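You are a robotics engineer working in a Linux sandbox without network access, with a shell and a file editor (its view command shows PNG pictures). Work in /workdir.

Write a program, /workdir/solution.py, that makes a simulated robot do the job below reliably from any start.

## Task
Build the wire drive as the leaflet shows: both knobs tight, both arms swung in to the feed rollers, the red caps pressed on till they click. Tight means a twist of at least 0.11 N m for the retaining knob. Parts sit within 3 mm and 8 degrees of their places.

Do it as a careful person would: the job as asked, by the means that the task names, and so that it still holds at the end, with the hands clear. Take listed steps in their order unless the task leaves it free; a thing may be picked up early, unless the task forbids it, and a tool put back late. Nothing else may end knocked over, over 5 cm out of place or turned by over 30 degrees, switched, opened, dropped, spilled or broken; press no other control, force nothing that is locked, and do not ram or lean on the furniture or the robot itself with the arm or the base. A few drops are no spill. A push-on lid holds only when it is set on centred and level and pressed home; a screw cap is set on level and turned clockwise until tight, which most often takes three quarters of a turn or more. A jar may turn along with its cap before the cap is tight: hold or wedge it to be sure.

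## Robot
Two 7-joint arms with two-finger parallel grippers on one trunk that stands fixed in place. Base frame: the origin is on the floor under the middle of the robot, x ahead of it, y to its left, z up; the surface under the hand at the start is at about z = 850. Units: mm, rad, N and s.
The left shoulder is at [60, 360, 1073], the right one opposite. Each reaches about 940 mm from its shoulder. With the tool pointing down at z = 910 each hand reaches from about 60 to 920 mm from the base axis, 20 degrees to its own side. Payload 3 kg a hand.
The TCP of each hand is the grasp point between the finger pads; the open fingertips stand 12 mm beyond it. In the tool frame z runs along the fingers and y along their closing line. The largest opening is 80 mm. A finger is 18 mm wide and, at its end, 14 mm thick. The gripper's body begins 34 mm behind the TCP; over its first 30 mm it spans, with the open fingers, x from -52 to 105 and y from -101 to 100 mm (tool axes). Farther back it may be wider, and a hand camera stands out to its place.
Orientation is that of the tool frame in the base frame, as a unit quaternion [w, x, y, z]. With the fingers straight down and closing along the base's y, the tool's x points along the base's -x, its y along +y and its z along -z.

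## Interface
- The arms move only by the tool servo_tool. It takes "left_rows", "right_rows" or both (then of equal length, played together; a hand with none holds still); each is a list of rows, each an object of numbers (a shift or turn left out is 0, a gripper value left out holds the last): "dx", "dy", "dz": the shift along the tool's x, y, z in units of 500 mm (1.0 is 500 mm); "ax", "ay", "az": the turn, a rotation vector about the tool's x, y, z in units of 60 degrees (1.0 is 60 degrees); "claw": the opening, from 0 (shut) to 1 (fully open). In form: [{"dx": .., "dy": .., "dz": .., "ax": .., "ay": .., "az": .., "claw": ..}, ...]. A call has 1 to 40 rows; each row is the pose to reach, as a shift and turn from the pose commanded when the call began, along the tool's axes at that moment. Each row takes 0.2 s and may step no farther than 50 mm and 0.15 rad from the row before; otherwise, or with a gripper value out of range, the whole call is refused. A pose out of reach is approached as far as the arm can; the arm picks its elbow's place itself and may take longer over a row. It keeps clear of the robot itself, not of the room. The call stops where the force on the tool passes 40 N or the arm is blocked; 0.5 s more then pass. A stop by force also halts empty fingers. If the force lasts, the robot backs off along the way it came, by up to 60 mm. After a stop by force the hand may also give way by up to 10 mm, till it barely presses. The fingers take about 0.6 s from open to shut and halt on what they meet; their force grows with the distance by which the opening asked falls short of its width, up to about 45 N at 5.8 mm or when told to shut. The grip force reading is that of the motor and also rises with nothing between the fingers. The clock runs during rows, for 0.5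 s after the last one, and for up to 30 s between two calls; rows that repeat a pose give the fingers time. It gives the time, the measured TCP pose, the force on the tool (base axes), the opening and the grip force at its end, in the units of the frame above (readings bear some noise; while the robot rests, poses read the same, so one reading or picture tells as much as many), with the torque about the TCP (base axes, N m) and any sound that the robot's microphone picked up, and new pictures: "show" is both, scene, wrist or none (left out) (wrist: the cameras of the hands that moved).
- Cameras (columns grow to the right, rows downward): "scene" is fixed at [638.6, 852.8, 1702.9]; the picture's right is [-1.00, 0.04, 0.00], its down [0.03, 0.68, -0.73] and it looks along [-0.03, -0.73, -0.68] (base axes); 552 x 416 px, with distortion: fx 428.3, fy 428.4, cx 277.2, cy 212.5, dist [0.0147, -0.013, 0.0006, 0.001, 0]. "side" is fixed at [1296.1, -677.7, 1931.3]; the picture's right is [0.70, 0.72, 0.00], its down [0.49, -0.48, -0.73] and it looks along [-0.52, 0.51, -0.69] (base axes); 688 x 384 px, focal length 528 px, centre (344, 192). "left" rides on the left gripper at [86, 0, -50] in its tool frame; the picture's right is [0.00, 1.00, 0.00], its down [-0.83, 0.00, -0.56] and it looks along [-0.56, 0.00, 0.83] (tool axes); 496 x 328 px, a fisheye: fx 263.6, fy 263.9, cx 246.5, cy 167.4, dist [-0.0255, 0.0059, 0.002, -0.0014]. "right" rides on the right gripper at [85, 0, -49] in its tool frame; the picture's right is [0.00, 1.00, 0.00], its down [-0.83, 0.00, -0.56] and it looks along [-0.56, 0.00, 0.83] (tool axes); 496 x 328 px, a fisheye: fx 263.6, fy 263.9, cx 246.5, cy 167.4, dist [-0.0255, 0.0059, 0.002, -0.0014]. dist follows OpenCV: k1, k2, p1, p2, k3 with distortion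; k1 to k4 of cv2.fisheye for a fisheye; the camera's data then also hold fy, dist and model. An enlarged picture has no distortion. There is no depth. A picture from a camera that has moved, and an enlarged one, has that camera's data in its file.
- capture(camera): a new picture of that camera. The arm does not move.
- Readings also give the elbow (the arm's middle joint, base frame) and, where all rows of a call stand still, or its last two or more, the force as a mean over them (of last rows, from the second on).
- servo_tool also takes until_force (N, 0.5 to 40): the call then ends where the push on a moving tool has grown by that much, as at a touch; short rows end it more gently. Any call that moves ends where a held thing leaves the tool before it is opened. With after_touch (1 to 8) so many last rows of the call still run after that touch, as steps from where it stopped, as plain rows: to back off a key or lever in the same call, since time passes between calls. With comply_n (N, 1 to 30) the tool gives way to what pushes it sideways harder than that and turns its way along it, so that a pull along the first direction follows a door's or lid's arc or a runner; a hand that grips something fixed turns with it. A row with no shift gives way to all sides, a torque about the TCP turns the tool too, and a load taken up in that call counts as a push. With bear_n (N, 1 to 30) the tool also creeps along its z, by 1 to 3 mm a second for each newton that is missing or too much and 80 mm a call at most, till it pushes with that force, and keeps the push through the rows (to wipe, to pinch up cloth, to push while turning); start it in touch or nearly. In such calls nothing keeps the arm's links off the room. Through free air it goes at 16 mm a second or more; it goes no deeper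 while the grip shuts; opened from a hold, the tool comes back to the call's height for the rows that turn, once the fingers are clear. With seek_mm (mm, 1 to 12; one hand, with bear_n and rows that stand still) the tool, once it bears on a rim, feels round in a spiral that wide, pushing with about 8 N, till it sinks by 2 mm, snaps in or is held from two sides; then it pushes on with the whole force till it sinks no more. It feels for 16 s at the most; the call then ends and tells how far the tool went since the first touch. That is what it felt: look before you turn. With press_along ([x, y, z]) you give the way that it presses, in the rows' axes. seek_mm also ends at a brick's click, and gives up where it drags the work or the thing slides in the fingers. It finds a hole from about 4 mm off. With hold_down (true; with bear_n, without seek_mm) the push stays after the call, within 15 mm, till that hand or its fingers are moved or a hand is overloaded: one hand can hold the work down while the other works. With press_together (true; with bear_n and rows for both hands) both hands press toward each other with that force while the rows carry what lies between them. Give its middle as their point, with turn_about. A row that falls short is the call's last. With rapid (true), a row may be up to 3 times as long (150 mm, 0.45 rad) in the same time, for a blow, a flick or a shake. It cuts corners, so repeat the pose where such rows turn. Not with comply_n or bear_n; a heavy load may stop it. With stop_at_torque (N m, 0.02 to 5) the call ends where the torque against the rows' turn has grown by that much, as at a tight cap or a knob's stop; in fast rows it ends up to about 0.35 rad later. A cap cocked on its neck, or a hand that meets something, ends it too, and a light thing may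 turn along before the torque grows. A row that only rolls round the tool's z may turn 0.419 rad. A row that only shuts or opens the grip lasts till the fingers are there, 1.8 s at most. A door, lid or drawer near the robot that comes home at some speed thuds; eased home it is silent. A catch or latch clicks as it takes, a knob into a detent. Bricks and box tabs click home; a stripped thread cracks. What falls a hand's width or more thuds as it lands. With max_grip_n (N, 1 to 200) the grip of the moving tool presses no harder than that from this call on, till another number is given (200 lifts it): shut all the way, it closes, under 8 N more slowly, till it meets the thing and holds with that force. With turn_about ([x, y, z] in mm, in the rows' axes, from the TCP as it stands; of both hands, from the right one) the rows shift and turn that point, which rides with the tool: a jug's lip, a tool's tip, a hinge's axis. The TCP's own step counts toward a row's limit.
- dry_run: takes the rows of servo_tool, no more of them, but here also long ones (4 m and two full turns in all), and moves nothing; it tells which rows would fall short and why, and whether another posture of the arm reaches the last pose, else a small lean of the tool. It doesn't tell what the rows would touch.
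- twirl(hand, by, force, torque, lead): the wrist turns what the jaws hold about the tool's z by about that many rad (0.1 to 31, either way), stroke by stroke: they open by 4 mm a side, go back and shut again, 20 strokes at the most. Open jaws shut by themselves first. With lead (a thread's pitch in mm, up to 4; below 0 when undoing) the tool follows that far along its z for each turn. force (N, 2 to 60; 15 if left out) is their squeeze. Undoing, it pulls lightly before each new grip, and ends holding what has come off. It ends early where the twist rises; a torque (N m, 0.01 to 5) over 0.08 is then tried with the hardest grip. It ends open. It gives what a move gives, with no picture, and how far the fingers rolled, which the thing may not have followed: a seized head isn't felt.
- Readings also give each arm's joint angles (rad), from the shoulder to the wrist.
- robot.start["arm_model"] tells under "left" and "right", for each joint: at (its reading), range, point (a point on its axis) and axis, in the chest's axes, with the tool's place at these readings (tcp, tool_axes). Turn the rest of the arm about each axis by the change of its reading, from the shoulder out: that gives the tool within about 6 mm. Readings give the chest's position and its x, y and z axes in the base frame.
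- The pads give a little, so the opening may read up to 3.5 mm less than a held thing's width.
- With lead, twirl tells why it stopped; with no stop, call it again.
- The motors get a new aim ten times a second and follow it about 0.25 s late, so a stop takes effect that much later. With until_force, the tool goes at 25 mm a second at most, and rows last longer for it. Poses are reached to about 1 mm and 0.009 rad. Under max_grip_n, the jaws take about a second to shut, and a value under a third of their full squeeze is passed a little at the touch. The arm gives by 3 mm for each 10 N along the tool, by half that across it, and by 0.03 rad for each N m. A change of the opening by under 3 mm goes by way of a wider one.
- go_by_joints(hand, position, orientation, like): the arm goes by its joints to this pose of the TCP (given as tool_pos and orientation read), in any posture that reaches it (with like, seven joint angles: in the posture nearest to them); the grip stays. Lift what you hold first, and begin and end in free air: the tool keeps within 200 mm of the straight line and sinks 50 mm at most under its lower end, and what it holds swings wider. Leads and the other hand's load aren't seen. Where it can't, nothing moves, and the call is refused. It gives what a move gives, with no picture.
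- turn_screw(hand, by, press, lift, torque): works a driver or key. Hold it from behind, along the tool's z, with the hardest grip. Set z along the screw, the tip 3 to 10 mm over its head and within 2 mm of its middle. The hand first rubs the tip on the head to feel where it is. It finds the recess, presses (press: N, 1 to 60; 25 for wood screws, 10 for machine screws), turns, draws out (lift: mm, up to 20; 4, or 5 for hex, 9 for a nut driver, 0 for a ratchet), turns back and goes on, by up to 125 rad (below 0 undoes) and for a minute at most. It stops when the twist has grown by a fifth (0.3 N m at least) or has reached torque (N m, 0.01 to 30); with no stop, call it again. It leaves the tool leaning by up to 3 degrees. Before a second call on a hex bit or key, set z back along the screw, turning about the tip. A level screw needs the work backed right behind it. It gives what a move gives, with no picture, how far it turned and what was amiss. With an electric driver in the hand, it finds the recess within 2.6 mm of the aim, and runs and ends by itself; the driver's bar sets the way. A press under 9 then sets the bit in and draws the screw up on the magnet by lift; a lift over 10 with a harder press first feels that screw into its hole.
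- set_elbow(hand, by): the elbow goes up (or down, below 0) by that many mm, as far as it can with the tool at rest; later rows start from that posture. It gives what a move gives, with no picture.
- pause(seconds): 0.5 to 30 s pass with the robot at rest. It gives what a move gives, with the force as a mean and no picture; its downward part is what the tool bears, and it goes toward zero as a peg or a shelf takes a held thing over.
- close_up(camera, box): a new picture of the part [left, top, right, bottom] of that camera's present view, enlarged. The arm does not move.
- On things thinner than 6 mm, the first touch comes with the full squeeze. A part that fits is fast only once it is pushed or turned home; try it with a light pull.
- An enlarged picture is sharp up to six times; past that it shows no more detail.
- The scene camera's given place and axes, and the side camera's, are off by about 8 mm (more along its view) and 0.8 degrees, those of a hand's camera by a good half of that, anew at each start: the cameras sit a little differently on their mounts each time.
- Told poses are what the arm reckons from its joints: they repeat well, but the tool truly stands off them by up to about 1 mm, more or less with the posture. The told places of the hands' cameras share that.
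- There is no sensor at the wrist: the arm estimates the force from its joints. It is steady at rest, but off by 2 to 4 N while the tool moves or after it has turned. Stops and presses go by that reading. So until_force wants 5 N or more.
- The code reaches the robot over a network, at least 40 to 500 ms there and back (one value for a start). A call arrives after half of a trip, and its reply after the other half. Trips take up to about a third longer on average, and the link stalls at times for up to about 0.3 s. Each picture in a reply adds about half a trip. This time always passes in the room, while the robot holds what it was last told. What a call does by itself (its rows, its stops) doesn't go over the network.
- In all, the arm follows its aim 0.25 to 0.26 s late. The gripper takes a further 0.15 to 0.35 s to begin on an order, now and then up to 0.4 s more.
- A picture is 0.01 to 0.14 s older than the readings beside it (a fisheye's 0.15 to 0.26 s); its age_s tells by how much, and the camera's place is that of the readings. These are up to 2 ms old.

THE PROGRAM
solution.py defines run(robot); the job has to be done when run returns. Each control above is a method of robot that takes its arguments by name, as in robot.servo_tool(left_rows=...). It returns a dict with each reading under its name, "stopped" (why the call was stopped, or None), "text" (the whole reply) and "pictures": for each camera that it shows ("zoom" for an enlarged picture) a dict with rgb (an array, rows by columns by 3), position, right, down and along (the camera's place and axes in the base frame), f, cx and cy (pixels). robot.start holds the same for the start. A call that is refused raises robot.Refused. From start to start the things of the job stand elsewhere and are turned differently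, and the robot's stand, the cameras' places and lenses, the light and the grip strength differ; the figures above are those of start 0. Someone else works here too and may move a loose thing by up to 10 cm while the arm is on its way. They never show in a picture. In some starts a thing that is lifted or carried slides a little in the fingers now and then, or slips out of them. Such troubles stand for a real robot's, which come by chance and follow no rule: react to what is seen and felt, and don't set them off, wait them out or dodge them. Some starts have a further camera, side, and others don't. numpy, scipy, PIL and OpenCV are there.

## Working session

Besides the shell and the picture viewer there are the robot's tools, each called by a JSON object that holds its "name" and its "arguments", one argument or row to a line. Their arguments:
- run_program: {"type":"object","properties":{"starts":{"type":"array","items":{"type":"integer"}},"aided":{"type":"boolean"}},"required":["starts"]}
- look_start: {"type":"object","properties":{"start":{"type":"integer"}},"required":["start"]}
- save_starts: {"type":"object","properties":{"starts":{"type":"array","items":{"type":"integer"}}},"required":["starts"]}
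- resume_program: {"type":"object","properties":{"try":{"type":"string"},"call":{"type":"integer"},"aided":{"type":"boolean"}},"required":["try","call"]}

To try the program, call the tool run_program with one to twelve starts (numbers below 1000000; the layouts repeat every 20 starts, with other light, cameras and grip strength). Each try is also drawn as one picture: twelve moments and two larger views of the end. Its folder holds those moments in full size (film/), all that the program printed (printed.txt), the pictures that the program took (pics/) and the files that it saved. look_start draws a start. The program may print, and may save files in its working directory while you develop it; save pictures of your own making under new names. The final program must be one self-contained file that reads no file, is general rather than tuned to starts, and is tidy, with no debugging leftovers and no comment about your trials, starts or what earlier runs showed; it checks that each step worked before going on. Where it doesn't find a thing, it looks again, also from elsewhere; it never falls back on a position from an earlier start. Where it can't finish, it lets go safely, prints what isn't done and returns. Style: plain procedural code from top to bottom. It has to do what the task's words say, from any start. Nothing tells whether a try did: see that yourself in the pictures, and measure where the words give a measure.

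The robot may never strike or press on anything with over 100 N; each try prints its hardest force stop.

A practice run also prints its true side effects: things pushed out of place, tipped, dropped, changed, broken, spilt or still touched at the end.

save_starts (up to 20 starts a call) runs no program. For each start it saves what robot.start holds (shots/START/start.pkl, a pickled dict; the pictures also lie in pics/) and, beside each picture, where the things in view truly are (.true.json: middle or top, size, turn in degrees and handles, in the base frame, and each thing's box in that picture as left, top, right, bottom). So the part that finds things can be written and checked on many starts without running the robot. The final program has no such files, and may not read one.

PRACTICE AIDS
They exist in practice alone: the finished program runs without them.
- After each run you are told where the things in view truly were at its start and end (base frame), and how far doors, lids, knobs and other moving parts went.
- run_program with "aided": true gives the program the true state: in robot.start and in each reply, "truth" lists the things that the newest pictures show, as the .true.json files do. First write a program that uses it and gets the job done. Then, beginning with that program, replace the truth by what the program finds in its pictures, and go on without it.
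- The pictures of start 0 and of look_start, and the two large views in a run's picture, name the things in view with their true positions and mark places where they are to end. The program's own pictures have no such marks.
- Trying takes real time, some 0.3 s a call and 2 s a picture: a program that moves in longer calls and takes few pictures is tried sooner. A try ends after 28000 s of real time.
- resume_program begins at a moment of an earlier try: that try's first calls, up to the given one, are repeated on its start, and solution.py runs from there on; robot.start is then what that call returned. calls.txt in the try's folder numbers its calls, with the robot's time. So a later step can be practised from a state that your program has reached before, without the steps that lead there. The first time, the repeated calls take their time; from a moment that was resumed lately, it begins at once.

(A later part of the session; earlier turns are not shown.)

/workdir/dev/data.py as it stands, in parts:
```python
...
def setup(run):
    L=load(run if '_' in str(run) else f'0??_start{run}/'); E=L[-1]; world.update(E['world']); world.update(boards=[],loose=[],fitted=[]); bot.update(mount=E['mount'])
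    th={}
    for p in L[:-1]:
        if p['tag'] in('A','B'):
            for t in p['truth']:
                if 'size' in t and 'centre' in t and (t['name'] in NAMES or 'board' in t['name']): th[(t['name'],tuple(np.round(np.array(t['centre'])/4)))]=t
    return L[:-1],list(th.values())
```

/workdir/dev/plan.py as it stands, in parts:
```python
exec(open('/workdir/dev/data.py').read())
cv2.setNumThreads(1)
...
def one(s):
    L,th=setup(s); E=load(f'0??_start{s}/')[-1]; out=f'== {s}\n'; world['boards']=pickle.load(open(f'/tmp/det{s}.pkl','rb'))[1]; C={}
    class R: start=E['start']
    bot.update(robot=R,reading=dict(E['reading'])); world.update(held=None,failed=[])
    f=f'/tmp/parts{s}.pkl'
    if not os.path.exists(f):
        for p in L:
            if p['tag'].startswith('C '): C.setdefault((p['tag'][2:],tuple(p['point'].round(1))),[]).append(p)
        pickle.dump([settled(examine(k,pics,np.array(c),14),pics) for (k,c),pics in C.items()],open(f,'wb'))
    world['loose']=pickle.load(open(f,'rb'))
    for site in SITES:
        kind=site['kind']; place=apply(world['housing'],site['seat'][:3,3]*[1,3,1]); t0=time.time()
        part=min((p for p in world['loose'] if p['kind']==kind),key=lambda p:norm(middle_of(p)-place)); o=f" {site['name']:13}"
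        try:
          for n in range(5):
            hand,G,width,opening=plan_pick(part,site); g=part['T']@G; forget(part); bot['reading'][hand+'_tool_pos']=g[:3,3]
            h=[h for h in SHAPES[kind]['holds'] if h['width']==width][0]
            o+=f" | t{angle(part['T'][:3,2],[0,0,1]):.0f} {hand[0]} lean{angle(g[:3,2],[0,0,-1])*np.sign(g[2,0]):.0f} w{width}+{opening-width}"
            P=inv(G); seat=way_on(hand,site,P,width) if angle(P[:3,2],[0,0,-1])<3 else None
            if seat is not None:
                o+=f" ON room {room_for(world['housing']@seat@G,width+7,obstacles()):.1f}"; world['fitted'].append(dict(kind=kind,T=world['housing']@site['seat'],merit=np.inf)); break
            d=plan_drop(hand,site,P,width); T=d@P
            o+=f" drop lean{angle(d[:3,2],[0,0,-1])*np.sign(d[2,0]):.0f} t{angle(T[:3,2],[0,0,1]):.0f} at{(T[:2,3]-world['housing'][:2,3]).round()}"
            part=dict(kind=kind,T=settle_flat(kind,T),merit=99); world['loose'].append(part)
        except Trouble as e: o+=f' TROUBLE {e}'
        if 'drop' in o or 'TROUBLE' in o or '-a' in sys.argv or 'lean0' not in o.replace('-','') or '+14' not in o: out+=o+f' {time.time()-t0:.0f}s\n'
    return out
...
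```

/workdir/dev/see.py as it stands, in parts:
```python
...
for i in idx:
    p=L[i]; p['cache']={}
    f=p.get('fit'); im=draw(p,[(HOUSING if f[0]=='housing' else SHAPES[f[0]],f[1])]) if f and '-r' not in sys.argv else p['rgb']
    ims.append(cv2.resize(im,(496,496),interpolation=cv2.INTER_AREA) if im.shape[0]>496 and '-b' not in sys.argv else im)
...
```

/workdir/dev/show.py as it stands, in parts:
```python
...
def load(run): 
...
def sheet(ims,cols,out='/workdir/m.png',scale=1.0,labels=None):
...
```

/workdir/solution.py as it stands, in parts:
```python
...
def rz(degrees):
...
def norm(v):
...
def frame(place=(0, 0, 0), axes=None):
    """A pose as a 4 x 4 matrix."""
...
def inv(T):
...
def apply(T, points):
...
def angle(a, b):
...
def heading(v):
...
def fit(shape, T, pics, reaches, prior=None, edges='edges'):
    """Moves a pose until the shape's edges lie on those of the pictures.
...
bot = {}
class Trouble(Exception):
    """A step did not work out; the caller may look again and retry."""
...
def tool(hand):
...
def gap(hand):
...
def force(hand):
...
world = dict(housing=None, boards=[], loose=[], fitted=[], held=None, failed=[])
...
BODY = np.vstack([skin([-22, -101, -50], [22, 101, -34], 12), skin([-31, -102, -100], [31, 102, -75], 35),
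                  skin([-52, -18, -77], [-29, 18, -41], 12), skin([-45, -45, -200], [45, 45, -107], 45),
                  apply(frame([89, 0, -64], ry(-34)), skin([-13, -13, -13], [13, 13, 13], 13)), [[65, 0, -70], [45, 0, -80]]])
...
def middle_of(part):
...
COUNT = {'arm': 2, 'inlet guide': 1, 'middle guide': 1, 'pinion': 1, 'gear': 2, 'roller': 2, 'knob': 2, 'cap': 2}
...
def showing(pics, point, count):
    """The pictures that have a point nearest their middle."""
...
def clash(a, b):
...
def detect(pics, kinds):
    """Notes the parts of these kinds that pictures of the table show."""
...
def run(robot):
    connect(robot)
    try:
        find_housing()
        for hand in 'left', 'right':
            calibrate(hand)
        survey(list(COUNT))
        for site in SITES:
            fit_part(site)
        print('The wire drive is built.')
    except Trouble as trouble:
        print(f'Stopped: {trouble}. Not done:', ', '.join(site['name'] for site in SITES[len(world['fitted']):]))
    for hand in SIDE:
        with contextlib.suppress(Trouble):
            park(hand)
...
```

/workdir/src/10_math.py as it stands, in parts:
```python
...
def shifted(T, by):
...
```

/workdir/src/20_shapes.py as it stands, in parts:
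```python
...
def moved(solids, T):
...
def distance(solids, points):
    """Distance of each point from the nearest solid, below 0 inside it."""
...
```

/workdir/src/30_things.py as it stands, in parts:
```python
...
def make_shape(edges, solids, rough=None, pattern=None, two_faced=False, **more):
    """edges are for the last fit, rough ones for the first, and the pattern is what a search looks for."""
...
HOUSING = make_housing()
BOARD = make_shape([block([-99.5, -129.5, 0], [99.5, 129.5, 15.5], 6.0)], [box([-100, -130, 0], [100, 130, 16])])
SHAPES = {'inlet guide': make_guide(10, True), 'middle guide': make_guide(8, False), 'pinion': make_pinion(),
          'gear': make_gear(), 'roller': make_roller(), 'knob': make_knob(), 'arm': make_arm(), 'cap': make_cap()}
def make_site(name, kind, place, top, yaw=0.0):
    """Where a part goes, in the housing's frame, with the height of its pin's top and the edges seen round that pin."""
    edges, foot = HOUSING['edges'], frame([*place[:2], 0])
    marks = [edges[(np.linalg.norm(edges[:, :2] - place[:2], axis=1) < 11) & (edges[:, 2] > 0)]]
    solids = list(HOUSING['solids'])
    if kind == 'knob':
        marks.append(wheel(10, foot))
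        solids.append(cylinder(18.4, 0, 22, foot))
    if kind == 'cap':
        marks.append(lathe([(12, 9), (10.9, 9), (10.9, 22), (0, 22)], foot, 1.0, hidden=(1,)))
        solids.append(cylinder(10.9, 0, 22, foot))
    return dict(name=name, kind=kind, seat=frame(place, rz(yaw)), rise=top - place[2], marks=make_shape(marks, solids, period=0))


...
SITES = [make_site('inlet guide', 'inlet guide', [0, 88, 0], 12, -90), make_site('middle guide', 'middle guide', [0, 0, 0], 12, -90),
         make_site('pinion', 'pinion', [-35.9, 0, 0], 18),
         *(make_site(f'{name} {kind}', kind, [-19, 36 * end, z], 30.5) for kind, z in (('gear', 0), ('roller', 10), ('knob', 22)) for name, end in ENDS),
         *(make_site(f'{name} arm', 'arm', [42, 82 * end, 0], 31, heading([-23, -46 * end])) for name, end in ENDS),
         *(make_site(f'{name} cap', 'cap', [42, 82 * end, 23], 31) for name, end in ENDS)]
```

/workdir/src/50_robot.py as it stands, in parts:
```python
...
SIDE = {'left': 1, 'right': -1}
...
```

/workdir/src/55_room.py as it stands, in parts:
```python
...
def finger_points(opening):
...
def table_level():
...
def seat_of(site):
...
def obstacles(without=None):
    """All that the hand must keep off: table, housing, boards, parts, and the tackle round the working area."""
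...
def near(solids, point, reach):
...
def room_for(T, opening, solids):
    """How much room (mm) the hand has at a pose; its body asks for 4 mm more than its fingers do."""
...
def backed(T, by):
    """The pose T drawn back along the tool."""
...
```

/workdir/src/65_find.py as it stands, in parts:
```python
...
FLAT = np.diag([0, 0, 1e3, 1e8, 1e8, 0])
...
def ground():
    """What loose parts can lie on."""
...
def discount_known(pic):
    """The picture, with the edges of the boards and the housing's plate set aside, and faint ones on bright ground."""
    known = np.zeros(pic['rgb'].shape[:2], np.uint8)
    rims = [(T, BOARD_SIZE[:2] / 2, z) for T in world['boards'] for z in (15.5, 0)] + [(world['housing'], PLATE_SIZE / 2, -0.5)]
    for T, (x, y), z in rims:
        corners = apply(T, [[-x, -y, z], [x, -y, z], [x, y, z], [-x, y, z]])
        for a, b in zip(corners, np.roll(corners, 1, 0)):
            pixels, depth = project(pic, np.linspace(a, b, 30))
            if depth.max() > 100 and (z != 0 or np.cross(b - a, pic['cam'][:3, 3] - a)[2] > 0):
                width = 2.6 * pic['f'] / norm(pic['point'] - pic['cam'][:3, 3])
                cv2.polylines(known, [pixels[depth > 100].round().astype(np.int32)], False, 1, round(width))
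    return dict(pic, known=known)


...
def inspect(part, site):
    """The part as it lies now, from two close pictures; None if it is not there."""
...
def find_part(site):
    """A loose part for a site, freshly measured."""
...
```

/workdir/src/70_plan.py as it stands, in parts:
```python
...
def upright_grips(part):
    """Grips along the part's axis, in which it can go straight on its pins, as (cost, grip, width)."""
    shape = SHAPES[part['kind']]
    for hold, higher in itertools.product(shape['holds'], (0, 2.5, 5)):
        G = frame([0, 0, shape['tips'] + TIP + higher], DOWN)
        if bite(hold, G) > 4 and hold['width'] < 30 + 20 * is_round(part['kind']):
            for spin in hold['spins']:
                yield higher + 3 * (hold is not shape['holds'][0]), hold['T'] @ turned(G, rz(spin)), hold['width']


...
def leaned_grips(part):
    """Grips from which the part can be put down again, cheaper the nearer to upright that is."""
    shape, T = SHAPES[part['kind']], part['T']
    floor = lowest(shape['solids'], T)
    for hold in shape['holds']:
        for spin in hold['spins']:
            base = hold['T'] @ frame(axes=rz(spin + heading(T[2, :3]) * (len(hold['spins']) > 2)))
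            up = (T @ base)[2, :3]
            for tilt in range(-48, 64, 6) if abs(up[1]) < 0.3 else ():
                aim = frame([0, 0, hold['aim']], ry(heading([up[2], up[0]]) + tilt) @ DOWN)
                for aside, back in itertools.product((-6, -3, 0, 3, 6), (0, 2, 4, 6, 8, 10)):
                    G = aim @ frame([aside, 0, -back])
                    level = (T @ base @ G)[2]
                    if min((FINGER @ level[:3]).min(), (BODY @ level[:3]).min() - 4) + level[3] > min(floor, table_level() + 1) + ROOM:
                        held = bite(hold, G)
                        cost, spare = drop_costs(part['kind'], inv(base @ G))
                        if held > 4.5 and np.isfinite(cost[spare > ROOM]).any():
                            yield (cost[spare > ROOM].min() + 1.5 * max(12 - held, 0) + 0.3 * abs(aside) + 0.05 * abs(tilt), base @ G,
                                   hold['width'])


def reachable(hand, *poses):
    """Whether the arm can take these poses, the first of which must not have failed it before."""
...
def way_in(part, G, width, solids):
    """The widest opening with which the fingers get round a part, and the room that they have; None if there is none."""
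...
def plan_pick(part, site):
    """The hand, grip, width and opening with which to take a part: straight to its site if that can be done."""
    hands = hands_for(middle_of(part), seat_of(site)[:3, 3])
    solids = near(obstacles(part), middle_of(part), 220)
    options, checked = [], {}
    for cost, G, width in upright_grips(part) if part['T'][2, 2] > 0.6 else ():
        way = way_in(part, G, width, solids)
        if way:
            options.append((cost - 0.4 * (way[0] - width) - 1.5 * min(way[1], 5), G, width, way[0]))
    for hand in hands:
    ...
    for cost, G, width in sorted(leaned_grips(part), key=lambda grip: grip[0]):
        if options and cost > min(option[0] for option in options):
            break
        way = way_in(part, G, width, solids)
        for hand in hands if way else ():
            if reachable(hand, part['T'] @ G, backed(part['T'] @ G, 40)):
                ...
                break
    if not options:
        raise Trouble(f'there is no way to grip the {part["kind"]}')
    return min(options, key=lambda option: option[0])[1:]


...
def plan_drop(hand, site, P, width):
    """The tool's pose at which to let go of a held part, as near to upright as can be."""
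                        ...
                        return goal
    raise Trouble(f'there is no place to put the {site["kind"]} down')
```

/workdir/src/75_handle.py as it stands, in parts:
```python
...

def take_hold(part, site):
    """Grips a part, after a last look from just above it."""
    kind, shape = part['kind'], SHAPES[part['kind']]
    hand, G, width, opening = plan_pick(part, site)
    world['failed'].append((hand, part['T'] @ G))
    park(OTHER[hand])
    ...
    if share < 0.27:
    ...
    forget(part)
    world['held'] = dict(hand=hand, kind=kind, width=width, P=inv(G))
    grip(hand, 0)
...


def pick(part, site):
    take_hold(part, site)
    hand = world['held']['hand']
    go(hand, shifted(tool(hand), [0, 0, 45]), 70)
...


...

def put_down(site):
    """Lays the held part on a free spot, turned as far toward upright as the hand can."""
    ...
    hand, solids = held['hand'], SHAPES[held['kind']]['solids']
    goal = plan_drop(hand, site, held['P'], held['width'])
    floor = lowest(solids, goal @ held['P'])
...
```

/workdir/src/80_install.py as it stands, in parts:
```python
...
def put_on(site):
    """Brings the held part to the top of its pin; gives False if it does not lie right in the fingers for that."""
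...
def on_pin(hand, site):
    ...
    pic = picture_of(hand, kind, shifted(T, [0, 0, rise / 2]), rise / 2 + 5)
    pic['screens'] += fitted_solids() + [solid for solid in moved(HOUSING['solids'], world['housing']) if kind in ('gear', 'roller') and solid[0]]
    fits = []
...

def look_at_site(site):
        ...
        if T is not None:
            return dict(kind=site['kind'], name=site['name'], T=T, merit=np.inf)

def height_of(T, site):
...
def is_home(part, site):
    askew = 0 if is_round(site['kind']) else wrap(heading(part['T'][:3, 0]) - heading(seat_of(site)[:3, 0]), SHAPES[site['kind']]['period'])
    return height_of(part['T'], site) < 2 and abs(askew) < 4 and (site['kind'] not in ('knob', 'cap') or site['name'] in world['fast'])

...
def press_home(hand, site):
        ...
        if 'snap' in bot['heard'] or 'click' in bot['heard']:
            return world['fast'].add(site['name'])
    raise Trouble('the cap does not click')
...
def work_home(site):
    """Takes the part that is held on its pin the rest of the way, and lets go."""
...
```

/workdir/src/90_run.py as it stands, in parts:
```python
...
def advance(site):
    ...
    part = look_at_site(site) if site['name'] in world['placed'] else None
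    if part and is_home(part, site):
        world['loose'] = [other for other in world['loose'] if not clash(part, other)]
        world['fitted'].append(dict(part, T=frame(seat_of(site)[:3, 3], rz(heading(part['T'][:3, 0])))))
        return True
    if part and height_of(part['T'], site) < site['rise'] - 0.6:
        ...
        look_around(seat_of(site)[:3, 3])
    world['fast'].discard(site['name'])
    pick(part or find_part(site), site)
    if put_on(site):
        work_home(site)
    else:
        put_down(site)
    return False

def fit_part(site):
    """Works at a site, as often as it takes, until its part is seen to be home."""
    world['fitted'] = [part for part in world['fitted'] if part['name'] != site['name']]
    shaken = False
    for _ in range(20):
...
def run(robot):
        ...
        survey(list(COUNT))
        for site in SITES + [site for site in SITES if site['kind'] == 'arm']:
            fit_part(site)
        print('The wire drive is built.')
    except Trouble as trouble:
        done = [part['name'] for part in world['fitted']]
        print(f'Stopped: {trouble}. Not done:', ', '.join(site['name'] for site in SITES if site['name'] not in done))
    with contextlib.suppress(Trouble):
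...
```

```bash
cd /workdir && python3 - <<'EOF'
def sub(f,a,b,n=1):
    s=open(f).read(); assert s.count(a)>=1,(f,a); s=s.replace(a,b) if n==0 else s.replace(a,b,n); open(f,'w').write(s)
I='src/80_install.py'; R='src/90_run.py'
sub('src/30_things.py',"return dict(name=name, kind=kind, seat=frame(place, rz(yaw)), rise=top - place[2], marks=make_shape(marks, solids, period=0))",
 "return dict(name=name, kind=kind, pin=tuple(place[:2]), seat=frame(place, rz(yaw)), rise=top - place[2],\n                marks=make_shape(marks, solids, period=0))")
sub(I,"if kind in ('gear', 'roller') and solid[0]]","if solid[0]]")
sub(I,"site['name'] in world['fast']","site['pin'] in world['fast']")
sub(I,"world['fast'].add(site['name'])","world['fast'].add(site['pin'])",0)
sub(I,"dict(kind=site['kind'], name=site['name'], T=T, merit=np.inf)","dict(kind=site['kind'], T=T, merit=np.inf)")
sub(R,'''    if part and is_home(part, site):
        world['loose'] = [other for other in world['loose'] if not clash(part, other)]
        world['fitted'].append(dict(part, T=frame(seat_of(site)[:3, 3], rz(heading(part['T'][:3, 0])))))
        return True''','''    if is_home(part, site) if part else site['pin'] in world['fast']:
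        world['fitted'].append(dict(kind=site['kind'], T=seat_of(site), merit=np.inf))
        world['loose'] = [other for other in world['loose'] if not clash(world['fitted'][-1], other)]
        return True''')
sub(R,"    world['fast'].discard(site['name'])\n","")
sub(R,"    world['fitted'] = [part for part in world['fitted'] if part['name'] != site['name']]\n","")
sub(R,'''        for site in SITES + [site for site in SITES if site['kind'] == 'arm']:
            fit_part(site)
''','''        for site in SITES:
            fit_part(site)
        del world['fitted'][-4:]
        for site in SITES[-4:]:  # the arms may have swung out as the caps went on
            fit_part(site)
''')
sub(R,'''        done = [part['name'] for part in world['fitted']]
        print(f'Stopped: {trouble}. Not done:', ', '.join(site['name'] for site in SITES if site['name'] not in done))''',
'''        print(f'Stopped: {trouble}. Not done:', ', '.join(site['name'] for site in SITES[len(world['fitted']):]))''')
sub('src/70_plan.py',"    if not options:\n        raise Trouble(f'there is no way to grip","    if not options:\n        world['failed'].clear()\n        raise Trouble(f'there is no way to grip")
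sub('src/70_plan.py',"    raise Trouble(f'there is no place to put","    world['failed'].clear()\n    raise Trouble(f'there is no place to put")
EOF
cat > dev/hooks.py <<'EOF'
# ---- development hooks (not part of the final program)
import pickle, time, traceback, resource
LOG=[]; TRUTH=[]; T0=time.time()
np.set_printoptions(precision=2,suppress=True,linewidth=200)
_call=call
def call(name,**k):
    bot['calls']=bot.get('calls',0)+1
    r=_call(name,**k)
    bot['truth']=r.get('truth')
    return r
def logged(p,hand):
    q=dict(p,tag=bot.get('tag',''),truth=bot['truth'],hand=hand,gap=gap(hand),call=bot['calls'])
    q['rgb']=cv2.imencode('.jpg',p['rgb'],[cv2.IMWRITE_JPEG_QUALITY,97,cv2.IMWRITE_JPEG_SAMPLING_FACTOR,cv2.IMWRITE_JPEG_SAMPLING_FACTOR_444])[1].ravel()
    LOG.append(q); p['log']=q; return p
_zoom=zoom
def zoom(hand,point,radius): return logged(_zoom(hand,point,radius),hand)
_mosaic=mosaic
def mosaic(hand,point,radius):
    p=_mosaic(hand,point,radius); del LOG[-4:]; p.pop('log'); return logged(p,hand)
def save(**more):
    pickle.dump(LOG+[dict(things=TRUTH,start=bot['robot'].start,mount=bot['mount'],world=world,calls=bot['calls'],reading={k:v for k,v in bot['reading'].items() if k!='pictures'},tag='end',**more)],open('log.pkl','wb'))
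def restore(robot):
    import base64
    S=pickle.loads(base64.b64decode(STATE)); first=robot.start
    robot.start=dict(S['start'],**{k:v for k,v in first.items() if k not in('pictures',)})
    bot.update(robot=robot,reading=first if 'left_tool_pos' in first else S['reading'],lens=S['start']['pictures'],mount=S['mount'],calls=S['calls'],truth=None,heard=''); world.update(S['world'])
EOF
cat > dev/t_full.py <<'EOF'
# ---- development wrapper: traces the steps into trace.txt and keeps snapshots for resuming
import copy
SNAP={}; TR=open('trace.txt','w')
def say(*a):
    print(f"[{bot.get('calls',0):4d} {bot['reading'].get('time_s',0):5.0f}s]",*a,file=TR,flush=True)
def rel(p): return np.round(np.asarray(p)-world['housing'][:3,3],1)
def pose_s(T):
    return f"{np.round(T[:3,3],1)} tilt {angle(T[:3,2],[0,0,1]):.0f} yaw {heading(T[:3,0]):.0f}"
def traced(name,after=None,tag=None):
    f=globals()[name]
    def g(*a,**k):
        old=bot.get('tag',''); bot['tag']=tag or name; t0=time.process_time(); n0=len(LOG)
        try: r=f(*a,**k)
        except Trouble as e:
            say(f'   {name} TROUBLE: {e}',f'pics {n0}..{len(LOG)-1}'); raise
        finally: bot['tag']=old
        dt=time.process_time()-t0
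        if after: say(f'   {name}:',after(r,*a,**k),(f'cpu {dt:.0f}s' if dt>4 else '')+(f' #{n0}..{len(LOG)-1}' if len(LOG)>n0+1 else f' #{n0}' if len(LOG)>n0 else ''))
        return r
    globals()[name]=g
_best_of=best_of
def best_of(shape,starts,pic,weight,count=4):
    T,share=_best_of(shape,starts,pic,weight,count); bot['share']=share
    pic['log']['fit']=([k for k in SHAPES if SHAPES[k] is shape]+[s['name']+' marks' for s in SITES if s['marks'] is shape])[0],T; return T,share
_move_housing=move_housing
def move_housing(T):
    if bot.get('tag')=='measure_site':
        bot['hmove'].append(np.round(apply(T,bot['site']['seat'][:3,3])[:2],2)); LOG[-1].setdefault('fit',('housing',T))
    else: say('   HOUSING MOVED',pose_s(T))
    _move_housing(T)
_measure_site=measure_site
def measure_site(hand,site):
    bot['hmove']=[np.round(seat_of(site)[:2,3],2)]; bot['site']=site; _measure_site(hand,site)
_play=play
def play(hand,poses,opening=None,**o):
    r=_play(hand,poses,opening,**o)
    if ('until_force' in o or 'bear_n' in o or r['stopped']) and (r['stopped'] or bot.get('tag')!='take_hold'):
        h=world['held']
        say('      play',*o.values(),'->',np.round(tool(hand)[:3,3],1),'aim z',np.round(poses[-1][2,3],1),'F',np.round(force(hand),1),'part',np.round((tool(hand)@h['P'])[:3,3],2) if h else '',
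            '|',str(r['stopped']).replace('the force on the tool changed by as much','force').split('): ')[-1][:60])
    return r
_call2=call
def call(name,**k):
    r=_call2(name,**k)
    if name=='twirl': say('      twirl',k['by'],'->',np.round(tool(k['hand'])[:3,3],1),str(r['stopped'])[:40],[l for l in r['text'].splitlines() if 'roll' in l][:1])
    if any(l.startswith('heard') for l in r['text'].splitlines()): say('      HEARD',[l for l in r['text'].splitlines() if l.startswith('heard')])
    return r
def loose_s(): return '; '.join(f"{p['kind']} {rel(middle_of(p)).round().astype(int)} t{angle(p['T'][:3,2],[0,0,1]):.0f} m{p['merit']:.0f}" for p in world['loose'])
traced('find_housing',lambda r,*a:pose_s(r))
traced('calibrate',lambda r,h,*a:h+' '+str(np.round(world['housing'][:3,3],2))+f" yaw {heading(world['housing'][:3,0]):.2f}")
traced('survey',lambda r,*a:f"{len(world['boards'])} boards; "+loose_s())
traced('look_around',lambda r,*a:loose_s())
def _ins(r,part,site):
    if r: LOG[-1]['fit']=LOG[-2]['fit']=(r['kind'],r['T'])
    return 'None' if r is None else pose_s(r['T'])+f" share {r['share']:.2f} moved {norm(middle_of(r)-middle_of(part)):.1f}"
traced('inspect',_ins)
traced('plan_pick',lambda r,part,site:f"{r[0]} lean {angle((part['T']@r[1])[:3,2],[0,0,-1]):.0f} yaw {heading(-(part['T']@r[1])[:3,0]):.0f} width {r[2]} open {r[3]} inhand tilt {angle(inv(r[1])[:3,2],[0,0,-1]):.0f}")
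traced('take_hold',lambda r,*a:f"gap {gap(world['held']['hand'])} share {bot['share']:.2f} P {np.round(world['held']['P'][:3,3],1)} axis {np.round(world['held']['P'][:3,2],2)}")
traced('measure_held',lambda r:f"share {bot['share']:.2f} P {np.round(world['held']['P'][:3,3],2)} axis {np.round(world['held']['P'][:3,2],2)}")
traced('measure_site',lambda r,*a:f"share {bot['share']:.2f} seat {' '.join(map(str,bot['hmove']))}")
traced('on_pin',lambda r,h,s:f"share {bot['share']:.2f} "+('None' if r is None else f"at {np.round(r[:2,3],2)} height {height_of(r,s):.2f} yaw {heading(r[:3,0]):.1f}"))
traced('plan_drop',lambda r,h,s,P,w:f"at {rel(r[:3,3]).round()} lean {angle(r[:3,2],[0,0,-1]):.0f} part tilt {angle((r@P)[:3,2],[0,0,1]):.0f}")
traced('put_down',lambda r,*a:'')
traced('put_on',None)
traced('work_home',None)
traced('recover',lambda r,s:'')
_fit_part=fit_part
def fit_part(site):
    if 'STATE' in globals() and [s['name'] for s in SITES].index(site['name'])<len(world['fitted']): return
    SNAP.setdefault(site['name'],copy.deepcopy(dict(world=world,mount=bot['mount'],calls=bot['calls'],reading={k:v for k,v in bot['reading'].items() if k!='pictures'})))
    say('==',site['name']); save(snap=SNAP); _fit_part(site)
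_run=run
def run(robot):
    try:
        if 'STATE' in globals():
            restore(robot); g=globals(); g['connect']=g['get_bearings']=lambda *a:None
            keep=g['survey']
            def once(*a): g['survey']=keep
            g['survey']=once
        _run(robot)
    except Exception:
        traceback.print_exc(); say(traceback.format_exc())
    say('end; real',round(time.time()-T0),'cpu',round(time.process_time()),'rss MB',resource.getrusage(resource.RUSAGE_SELF).ru_maxrss//1024)
    save(snap=SNAP)
EOF
python3 - <<'EOF'
s=open('/workdir/dev/see.py').read()
s=s.replace("; p['cache']={}","").replace("(HOUSING if f[0]=='housing' else SHAPES[f[0]],f[1])","({**SHAPES,'housing':HOUSING,**{s['name']+' marks':s['marks'] for s in SITES}}[f[0]],f[1])")
open('/workdir/dev/see.py','w').write(s)
s=open('/workdir/dev/data.py').read()
s=s.replace("world.update(boards=[],loose=[],fitted=[])","world.update(boards=[],loose=[],fitted=[],bench=world['housing'])")
open('/workdir/dev/data.py','w').write(s)
EOF
python3 dev/build.py hooks.py t_full.py; python3 -m pyflakes solution.py 2>&1 | head; export OMP_NUM_THREADS=1 OPENBLAS_NUM_THREADS=1; python3 dev/plan.py 71 61
cat > /tmp/q.py <<'EOF'
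exec(open('/workdir/dev/lib.py').read())
import resource
print('base',resource.getrusage(resource.RUSAGE_SELF).ru_maxrss//1024)
L=load('017_start0/'); E=L[-1]; world.update(E['world']); pics=[p for p in L[:-1] if p['rgb'].shape[0]==1000]; del L
world.update(loose=[],fitted=[],bench=world['housing'])
print('loaded',resource.getrusage(resource.RUSAGE_SELF).ru_maxrss//1024)
t=time.time(); [fit(BOARD, T, showing(pics, T[:3, 3], 6), [3, 2, 1.5, 1], (T, FLAT)) for T in world['boards']]; print(time.time()-t)
detect(pics,list(COUNT)); print(time.time()-t,[(p['kind'],round(p['merit'])) for p in world['loose']])
print('peak',resource.getrusage(resource.RUSAGE_SELF).ru_maxrss//1024)
EOF
python3 /tmp/q.py
```

```text
1959 lines
python3.13: No module named pyflakes
== 71
 inlet guide   TROUBLE there is no way to grip the inlet guide 3s
 middle guide  | t90 r lean-30 w26+14 drop lean54 t6 at[ -52. -381.] | t0 r lean0 w16+14 ON room 8.7 1s
 second knob   | t90 r lean-30 w28+14 drop lean60 t0 at[ -72. -360.] | t0 r lean0 w28+14 ON room 2.6 1s
 second arm    | t26 r lean26 w22+14 ON room 10.6 1s
== 61
 middle guide  | t0 r lean12 w26+14 drop lean12 t0 at[ 10. 280.] | t0 l lean0 w16+14 ON room 8.7 1s
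 pinion        | t36 l lean36 w20+14 ON room 6.5 0s
 second gear   | t44 r lean44 w41+14 ON room 1.8 1s
 second cap    | t90 r lean-0 w20+14 drop lean0 t90 at[ -45. -346.] | t90 r lean48 w20+14 drop lean-33 t9 at[ -51. -340.] | t0 r lean-0 w20+14 ON room 4.8 2s
base 102
loaded 224
0.7340850830078125
33.83947682380676 [('arm', 188), ('arm', 209), ('inlet guide', 73), ('middle guide', 41), ('middle guide', 47), ('pinion', 145), ('gear', 182), ('gear', 111), ('roller', 134), ('roller', 107), ('knob', 84), ('knob', 81), ('cap', 71), ('cap', 47)]
peak 330
```

```bash
cd /workdir && export OMP_NUM_THREADS=1 OPENBLAS_NUM_THREADS=1; cat > /tmp/q.py <<'EOF'
exec(open('/workdir/dev/data.py').read())
s=71
L,th=setup(s); E=load(f'0??_start{s}/')[-1]; world['boards']=pickle.load(open(f'/tmp/det{s}.pkl','rb'))[1]
class R: start=E['start']
bot.update(robot=R,reading=dict(E['reading'])); world.update(held=None,failed=[])
world['loose']=pickle.load(open(f'/tmp/parts{s}.pkl','rb'))
part=[p for p in world['loose'] if p['kind']=='inlet guide'][0]
gs=sorted(leaned_grips(part),key=lambda g:g[0]); print(len(gs))
solids=near(obstacles(part),middle_of(part),220)
gs=sorted(gs,key=lambda g:-room_for(part['T']@g[1],g[2],solids))
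for c,G,w in gs[:30:2]:
    g=part['T']@G; own=moved(SHAPES[part['kind']]['solids'],inv(G))
    print(round(c,1),w,round(angle(g[:3,2],[0,0,-1])),round(g[2,3]-table_level()),round(room_for(g,w,solids),1),'f',round(distance(solids,apply(g,finger_points(w))).min(),1),'b',round(distance(solids,apply(g,BODY)).min(),1),way_in(part,G,w,solids),[reachable(h,g,backed(g,40)) for h in SIDE])
C=[p for p in L if p['tag']=='C inlet guide']
sheet([p['rgb'] for p in C],2)
EOF
python3 /tmp/q.py; python3 dev/truth_all.py 2>/dev/null | head -40
```

```text
1122
111.0 38 0 23 1.0 f 1.0 b 8.7 None [True, False]
111.0 38 0 23 1.0 f 1.0 b 12.7 None [True, False]
109.7 38 0 23 1.0 f 1.0 b 10.5 None [True, False]
111.3 38 6 23 0.4 f 0.4 b 8.0 None [True, False]
111.3 38 6 23 0.4 f 0.4 b 13.3 None [True, False]
110.0 38 6 23 0.1 f 0.1 b 6.0 None [True, False]
110.0 38 6 23 0.1 f 0.1 b 15.2 None [True, False]
111.5 38 12 23 -0.2 f -0.2 b 11.1 None [True, False]
111.4 38 6 23 -0.2 f -0.2 b 4.4 None [True, False]
111.4 38 6 23 -0.2 f -0.2 b 17.5 None [True, False]
111.7 38 18 23 -0.8 f -0.8 b 21.5 None [True, True]
110.2 38 12 23 -0.8 f -0.8 b 20.1 None [True, True]
112.1 38 0 21 -1.0 f -1.0 b 5.8 None [True, True]
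106.3 38 0 21 -1.0 f -1.0 b 9.2 None [True, True]
107.9 38 0 21 -1.0 f -1.0 b 7.2 None [True, True]
0 16 wire drive ho [575, 10, 890] y-90 t0
1 16 drive pinion [472, 319, 869] y-1 t37 | gear wheel [451, 228, 868] y19 t44 | pivot cap [444, -423, 860] y-89 t88 | wire drive ho [575, -90, 890] y-90 t0
2 16 drive pinion [495, 256, 870] y102 t51 | pressure arm [520, 162, 877] y-116 t31 | wire drive ho [625, -40, 890] y-90 t0
3 16 pivot cap [467, 189, 858] y-131 t180 | pressure arm [609, 449, 871] y-74 t15 | retaining kno [545, -432, 859] y-3 t180 | wire drive ho [625, 10, 890] y-90 t0
4 16 gear wheel [489, 482, 863] y-173 t23 | pressure arm [444, -276, 875] y-178 t25 | retaining kno [438, -192, 862] y29 t43
5 16 gear wheel [539, 279, 867] y-78 t42 | retaining kno [504, -364, 859] y153 t180 | retaining kno [736, -443, 859] y104 t180 | wire drive ho [675, 10, 890] y-90 t0
6 16 feed roller [643, -409, 865] y105 t31 | gear wheel [562, 226, 869] y83 t49 | middle wire g [503, -240, 863] y-103 t90 | retaining kno [712, -439, 859] y28 t180 | wire drive ho [675, 10, 890] y-90 t0
7 16 feed roller [512, -330, 867] y126 t45 | gear wheel [679, 415, 865] y-57 t32 | inlet wire gu [447, 432, 869] y-135 t90 | pivot cap [511, 186, 858] y112 t180 | wire drive ho [625, 10, 890] y-90 t0
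8 16 feed roller [643, -352, 867] y7 t46 | gear wheel [650, 250, 868] y-38 t43 | retaining kno [535, -362, 864] y160 t90 | wire drive ho [675, 60, 890] y-90 t0
9 16 gear wheel [530, 344, 864] y94 t27 | middle wire g [638, -484, 863] y-178 t90 | pivot cap [498, -400, 858] y63 t180 | wire drive ho [675, -40, 890] y-90 t0
10 16 drive pinion [597, 147, 870] y-161 t41 | feed roller [655, -468, 864] y111 t28 | gear wheel [633, 387, 863] y24 t25 | pivot cap [760, -223, 858] y-174 t180 | wire drive ho [675, -40, 890] y-90 t0
odd 11 {'name': 'emergency stop knob', 'centre': [440.0, 533.0, 932.0], 'handles': [[440.0, 533.0, 935.0]], 'moves': 'slides', 'axis': [0.0, 0.0, -1.0], 'now': 0.0, 'shut_open': [0.0, 7.0], 'box': [526, 208, 542, 222]}
odd 11 {'name': 'axis far button', 'centre': [385.0, 612.0, 910.0], 'handles': [[385.0, 612.0, 914.0]], 'moves': 'slides', 'axis': [0.0, 0.0, -1.0], 'now': -0.0, 'shut_open': [0.0, 4.0], 'box': [563, 220, 572, 227]}
odd 11 {'name': 'axis home button', 'centre': [385.0, 662.0, 910.0], 'handles': [[385.0, 662.0, 914.0]], 'moves': 'slides', 'axis': [0.0, 0.0, -1.0], 'now': -0.0, 'shut_open': [0.0, 4.0], 'box': [580, 230, 589, 238]}
odd 11 {'name': 'emergency stop knob', 'centre': [440.0, 533.0, 932.0], 'handles': [[440.0, 533.0, 935.0]], 'moves': 'slides', 'axis': [0.0, 0.0, -1.0], 'now': 0.0, 'shut_open': [0.0, 7.0]}
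odd 11 {'name': 'axis far button', 'centre': [385.0, 612.0, 910.0], 'handles': [[385.0, 612.0, 914.0]], 'moves': 'slides', 'axis': [0.0, 0.0, -1.0], 'now': -0.0, 'shut_open': [0.0, 4.0]}
odd 11 {'name': 'axis home button', 'centre': [385.0, 662.0, 910.0], 'handles': [[385.0, 662.0, 914.0]], 'moves': 'slides', 'axis': [0.0, 0.0, -1.0], 'now': -0.0, 'shut_open': [0.0, 4.0]}
odd 11 {'name': 'emergency stop knob', 'centre': [440.0, 533.0, 932.0], 'handles': [[440.0, 533.0, 935.0]], 'moves': 'slides', 'axis': [0.0, 0.0, -1.0], 'now': 0.0, 'shut_open': [0.0, 7.0]}
odd 11 {'name': 'axis far button', 'centre': [385.0, 612.0, 910.0], 'handles': [[385.0, 612.0, 914.0]], 'moves': 'slides', 'axis': [0.0, 0.0, -1.0], 'now': -0.0, 'shut_open': [0.0, 4.0]}
odd 11 {'name': 'axis home button', 'centre': [385.0, 662.0, 910.0], 'handles': [[385.0, 662.0, 914.0]], 'moves': 'slides', 'axis': [0.0, 0.0, -1.0], 'now': -0.0, 'shut_open': [0.0, 4.0]}
odd 11 {'name': 'emergency stop knob', 'centre': [440.0, 533.0, 932.0], 'handles': [[440.0, 533.0, 935.0]], 'moves': 'slides', 'axis': [0.0, 0.0, -1.0], 'now': 0.0, 'shut_open': [0.0, 7.0], 'box': [191, 92, 230, 129]}
odd 11 {'name': 'axis far button', 'centre': [385.0, 612.0, 910.0], 'handles': [[385.0, 612.0, 914.0]], 'moves': 'slides', 'axis': [0.0, 0.0, -1.0], 'now': -0.0, 'shut_open': [0.0, 4.0], 'box': [272, 47, 293, 67]}
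odd 11 {'name': 'axis home button', 'centre': [385.0, 662.0, 910.0], 'handles': [[385.0, 662.0, 914.0]], 'moves': 'slides', 'axis': [0.0, 0.0, -1.0], 'now': -0.0, 'shut_open': [0.0, 4.0], 'box': [316, 49, 338, 70]}
11 13 inlet wire gu [655, 84, 863] y167 t90 | middle wire g [772, -531, 858] y146 t90 | pressure arm [736, -277, 870] y24 t26 | retaining kno [520, -472, 864] y95 t90
12 16 feed roller [560, -89, 868] y138 t53 | gear wheel [580, 523, 866] y104 t37 | inlet wire gu [644, 308, 868] y101 t9 | middle wire g [640, -326, 858] y22 t90 | retaining kno [704, -50, 859] y144 t180 | wire drive ho [675, 110, 890] y-90 t0
13 16 gear wheel [669, 212, 867] y-125 t39 | pivot cap [479, 412, 860] y174 t90 | pressure arm [720, -423, 871] y125 t15 | retaining kno [657, -446, 859] y-80 t180 | wire drive ho [625, 10, 890] y-90 t0
14 16 gear wheel [595, 321, 867] y2 t41 | pressure arm [701, 344, 871] y-84 t14 | wire drive ho [675, -90, 890] y-90 t0
15 15 feed roller [596, -358, 865] y-129 t33 | gear wheel [479, 407, 864] y143 t26 | gear wheel [604, 475, 865] y-80 t33 | pressure arm [707, -127, 864] y-4 t13 | retaining kno [517, -406, 859] y43 t180
16 16 feed roller [516, -157, 864] y-168 t27 | inlet wire gu [584, 442, 863] y-1 t90 | pivot cap [400, 260, 858] y109 t180 | wire drive ho [575, 10, 890] y-90 t0
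17 16 
18 16 gear wheel [639, 370, 868] y-174 t43 | gear wheel [719, 146, 863] y99 t24 | inlet wire gu [500, 250, 869] y-143 t90 | wire drive ho [675, -40, 890] y-90 t0
19 16 gear wheel [618, 470, 868] y134 t47 | pressure arm [663, 250, 871] y-158 t30 | wire drive ho [575, 60, 890] y-90 t0
odd 11 {'name': 'emergency stop knob', 'centre': [440.0, 533.0, 932.0], 'handles': [[440.0, 533.0, 935.0]], 'moves': 'slides', 'axis': [0.0, 0.0, -1.0], 'now': 0.0, 'shut_open': [0.0, 7.0], 'box': [526, 208, 542, 222]}
odd 11 {'name': 'axis far button', 'centre': [385.0, 612.0, 910.0], 'handles': [[385.0, 612.0, 914.0]], 'moves': 'slides', 'axis': [0.0, 0.0, -1.0], 'now': -0.0, 'shut_open': [0.0, 4.0], 'box': [563, 220, 572, 227]}
odd 11 {'name': 'axis home button', 'centre': [385.0, 662.0, 910.0], 'handles': [[385.0, 662.0, 914.0]], 'moves': 'slides', 'axis': [0.0, 0.0, -1.0], 'now': -0.0, 'shut_open': [0.0, 4.0], 'box': [580, 230, 589, 238]}
odd 11 {'name': 'emergency stop knob', 'centre': [440.0, 533.0, 932.0], 'handles': [[440.0, 533.0, 935.0]], 'moves': 'slides', 'axis': [0.0, 0.0, -1.0], 'now': 0.0, 'shut_open': [0.0, 7.0]}
odd 11 {'name': 'axis far button', 'centre': [385.0, 612.0, 910.0], 'handles': [[385.0, 612.0, 914.0]], 'moves': 'slides', 'axis': [0.0, 0.0, -1.0], 'now': -0.0, 'shut_open': [0.0, 4.0]}
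odd 11 {'name': 'axis home button', 'centre': [385.0, 662.0, 910.0], 'handles': [[385.0, 662.0, 914.0]], 'moves': 'slides', 'axis': [0.0, 0.0, -1.0], 'now': -0.0, 'shut_open': [0.0, 4.0]}
odd 11 {'name': 'emergency stop knob', 'centre': [440.0, 533.0, 932.0], 'handles': [[440.0, 533.0, 935.0]], 'moves': 'slides', 'axis': [0.0, 0.0, -1.0], 'now': 0.0, 'shut_open': [0.0, 7.0]}
odd 11 {'name': 'axis far button', 'centre': [385.0, 612.0, 910.0], 'handles': [[385.0, 612.0, 914.0]], 'moves': 'slides', 'axis': [0.0, 0.0, -1.0], 'now': -0.0, 'shut_open': [0.0, 4.0]}
```

View /workdir/m.png

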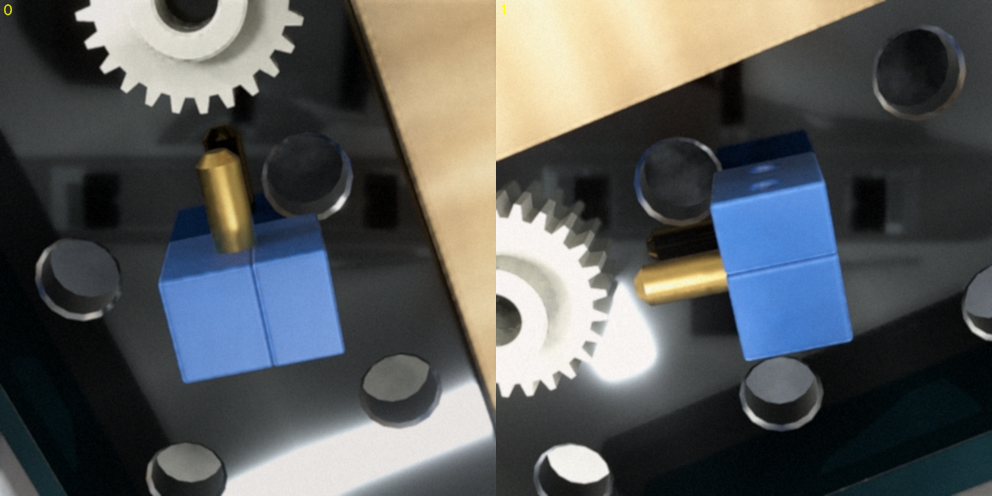

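```bash
cd /workdir && export OMP_NUM_THREADS=1 OPENBLAS_NUM_THREADS=1; python3 - <<'EOF'
def sub(f,a,b,n=1):
    s=open(f).read(); assert s.count(a)>=1,(f,a); s=s.replace(a,b) if n==0 else s.replace(a,b,n); open(f,'w').write(s)
P='src/70_plan.py'; H='src/75_handle.py'; R='src/90_run.py'
sub(P,"(0, 2.5, 5)):","(0, 2.5, 5, 7.5)):")
sub(P,"(0, 2, 4, 6, 8, 10)):","(0, 2, 4, 6, 8, 10, 13, 16, 18)):")
sub(P,"""    if not options:
        world['failed'].clear()
        raise Trouble(f'there is no way to grip the {part["kind"]}')
    return min(options, key=lambda option: option[0])[1:]""","""    return min(options, key=lambda option: option[0])[1:] if options else None""")
sub(P,'''"""The hand, grip, width and opening with which to take a part: straight to its site if that can be done."""''','''"""The hand, grip, width and opening with which to take a part, straight to its site if that can be done; or None."""''')
sub(H,'''def take_hold(part, site):
    """Grips a part, after a last look from just above it."""
    kind, shape = part['kind'], SHAPES[part['kind']]
    hand, G, width, opening = plan_pick(part, site)
''','''def take_hold(part, site, plan):
    """Grips a part as planned, after a last look from just above it."""
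    kind, shape = part['kind'], SHAPES[part['kind']]
    if plan is None:
        world['failed'].clear()
        raise Trouble(f'there is no way to grip the {kind}')
    hand, G, width, opening = plan
''')
sub(H,"world['held'] = dict(hand=hand, kind=kind, width=width, P=inv(G))","world['held'] = dict(hand=hand, site=site, kind=kind, width=width, P=inv(G))")
sub(H,"def pick(part, site):\n    take_hold(part, site)\n","def pick(part, site, plan):\n    take_hold(part, site, plan)\n")
sub(H,"def put_down(site):","def put_down():")
sub(H,"goal = plan_drop(hand, site, held['P'], held['width'])","goal = plan_drop(hand, held['site'], held['P'], held['width'])")
s=open(H).read().rstrip()+'''


def make_room(part):
    """Moves the nearest neighbour that can be gripped away from a part; tells whether there was one."""
    for other in sorted(world['loose'], key=lambda other: norm(middle_of(other) - middle_of(part))):
        site = next(site for site in SITES if site['kind'] == other['kind'])
        if other is not part and norm(middle_of(other) - middle_of(part)) < 110 and not other.get('handled'):
            other = inspect(other, site)
            plan = other and plan_pick(other, site)
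            if plan:
                pick(other, site, plan)
                put_down()
                return True
    return False
'''
open(H,'w').write(s)
sub(R,"put_down(site)","put_down()",0)
sub(R,"        take_hold(part, site)\n","        take_hold(part, site, plan_pick(part, site))\n")
sub(R,'''    pick(part or find_part(site), site)
    if put_on(site):
        work_home(site)
    else:
        put_down()
''','''    part = part or find_part(site)
    plan = plan_pick(part, site)
    if plan or not make_room(part):
        pick(part, site, plan)
        if put_on(site):
            work_home(site)
        else:
            put_down()
''')
sub('src/65_find.py',"    return dict(pic, known=known)","    return dict(pic, known=known, screens=pic['screens'] + moved(HOUSING['solids'], shifted(world['housing'], [0, 0, -1.5])))")
sub('src/65_find.py','''"""The picture, with the edges of the boards and the housing's plate set aside, and faint ones on bright ground."""''','''"""The picture, with the edges of the boards and of the housing's plate set aside, and all that the housing hides."""''')
sub('dev/t_full.py','''traced('plan_pick',lambda r,part,site:f"''','''traced('plan_pick',lambda r,part,site:r and f"''')
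sub('dev/t_full.py',"traced('put_on',None)","traced('make_room',lambda r,p:r)\ntraced('put_on',None)")
sub('dev/plan.py',"hand,G,width,opening=plan_pick(part,site);","plan=plan_pick(part,site)\n            if plan is None: raise Trouble('no grip')\n            hand,G,width,opening=plan;")
EOF
python3 dev/build.py hooks.py t_full.py;  python3 dev/plan.py; cat > /tmp/q.py <<'EOF'
exec(open('/workdir/dev/lib.py').read())
L=load('017_start0/'); E=L[-1]; world.update(E['world']); pics=[p for p in L[:-1] if p['rgb'].shape[0]==1000]; del L
world.update(loose=[],fitted=[],bench=world['housing'])
detect(pics,list(COUNT)); print([(p['kind'],round(p['merit'])) for p in world['loose']])
EOF
python3 /tmp/q.py
```

```text
1977 lines
== 61
 middle guide  | t0 r lean12 w26+14 drop lean12 t0 at[ 10. 280.] | t0 l lean0 w16+14 ON room 8.7 1s
 pinion        | t36 l lean36 w20+14 ON room 6.5 0s
 second gear   | t44 r lean44 w41+14 ON room 1.8 1s
 second cap    | t90 r lean-0 w20+14 drop lean0 t90 at[ -45. -346.] | t90 r lean48 w20+14 drop lean-33 t9 at[ -51. -340.] | t0 r lean-0 w20+14 ON room 4.8 2s
== 66
 middle guide  | t90 r lean-30 w16+14 drop lean57 t3 at[ -90. -341.] | t0 r lean0 w16+14 ON room 8.7 1s
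 first gear    | t49 l lean-15 w41+14 drop lean48 t1 at[-70. 260.] | t0 l lean0 w41+14 ON room 1.8 2s
 second roller | t31 r lean31 w37+14 ON room 2.7 1s
 second knob   | t180 r lean48 w28+14 drop lean-33 t99 at[ -80. -357.] | t90 r lean48 w28+14 drop lean-33 t9 at[ -71. -360.] | t0 r lean-0 w28+14 ON room 2.6 3s
== 68
 first gear    | t42 l lean12 w41+14 drop lean-30 t0 at[-50. 220.] | t0 l lean0 w41+14 ON room 1.8 3s
 second roller | t46 r lean46 w37+14 ON room 2.7 1s
 second knob   | t90 r lean48 w28+14 drop lean-33 t9 at[ -51. -259.] | t0 r lean0 w28+14 ON room 2.6 2s
== 69
 middle guide  | t90 r lean-36 w16+14 drop lean54 t0 at[ -70. -280.] | t0 r lean-0 w16+14 ON room 8.7 1s
 second gear   | t27 l lean-27 w41+14 ON room 1.8 1s
 second cap    | t180 r lean48 w20+14 drop lean-33 t99 at[ -77. -358.] | t90 r lean-30 w20+14 drop lean42 t18 at[ -68. -362.] | t0 r lean-0 w20+14 ON room 4.8 3s
== 70
 pinion        | t41 l lean-13 w37+14 drop lean39 t0 at[-111.  240.] | t0 l lean0 w20+14 ON room 6.5 8s
 second gear   | t25 l lean25 w41+14 ON room 1.8 0s
 second roller | t27 r lean27 w37+14 ON room 2.7 1s
 second cap    | t180 r lean-30 w20+14 drop lean57 t93 at[  52. -272.] | t90 r lean48 w20+14 drop lean-33 t9 at[  50. -279.] | t0 r lean0 w20+14 ON room 4.8 4s
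== 71
 inlet guide   TROUBLE no grip 4s
 middle guide  | t90 r lean-30 w26+14 drop lean54 t6 at[ -52. -381.] | t0 r lean0 w16+14 ON room 8.7 1s
 second knob   | t90 r lean-30 w28+14 drop lean60 t0 at[ -72. -360.] | t0 r lean0 w28+14 ON room 2.6 1s
 second arm    | t26 r lean26 w22+14 ON room 10.6 1s
== 73
 first gear    | t39 l lean6 w41+14 drop lean39 t0 at[ 90. 240.] | t0 l lean-0 w41+14 ON room 1.8 2s
 first roller  | t0 r lean18 w37+14 drop lean15 t3 at[ -70. -260.] | t0 r lean-0 w37+14 ON room 2.3 4s
 second knob   | t180 r lean48 w28+14 drop lean-33 t99 at[ -42. -357.] | t90 r lean48 w28+14 drop lean-33 t9 at[ -32. -360.] | t0 r lean0 w28+14 ON room 2.6 3s
 second arm    | t16 r lean16 w22+14 ON room 3.0 0s
 first cap     | t90 l lean-18 w20+14 drop lean51 t21 at[-88. 318.] | t0 l lean-0 w20+14 ON room 4.8 2s
[('arm', 188), ('arm', 209), ('inlet guide', 73), ('middle guide', 47), ('pinion', 145), ('gear', 182), ('gear', 111), ('roller', 134), ('roller', 107), ('knob', 84), ('knob', 81), ('cap', 71), ('cap', 47)]
```

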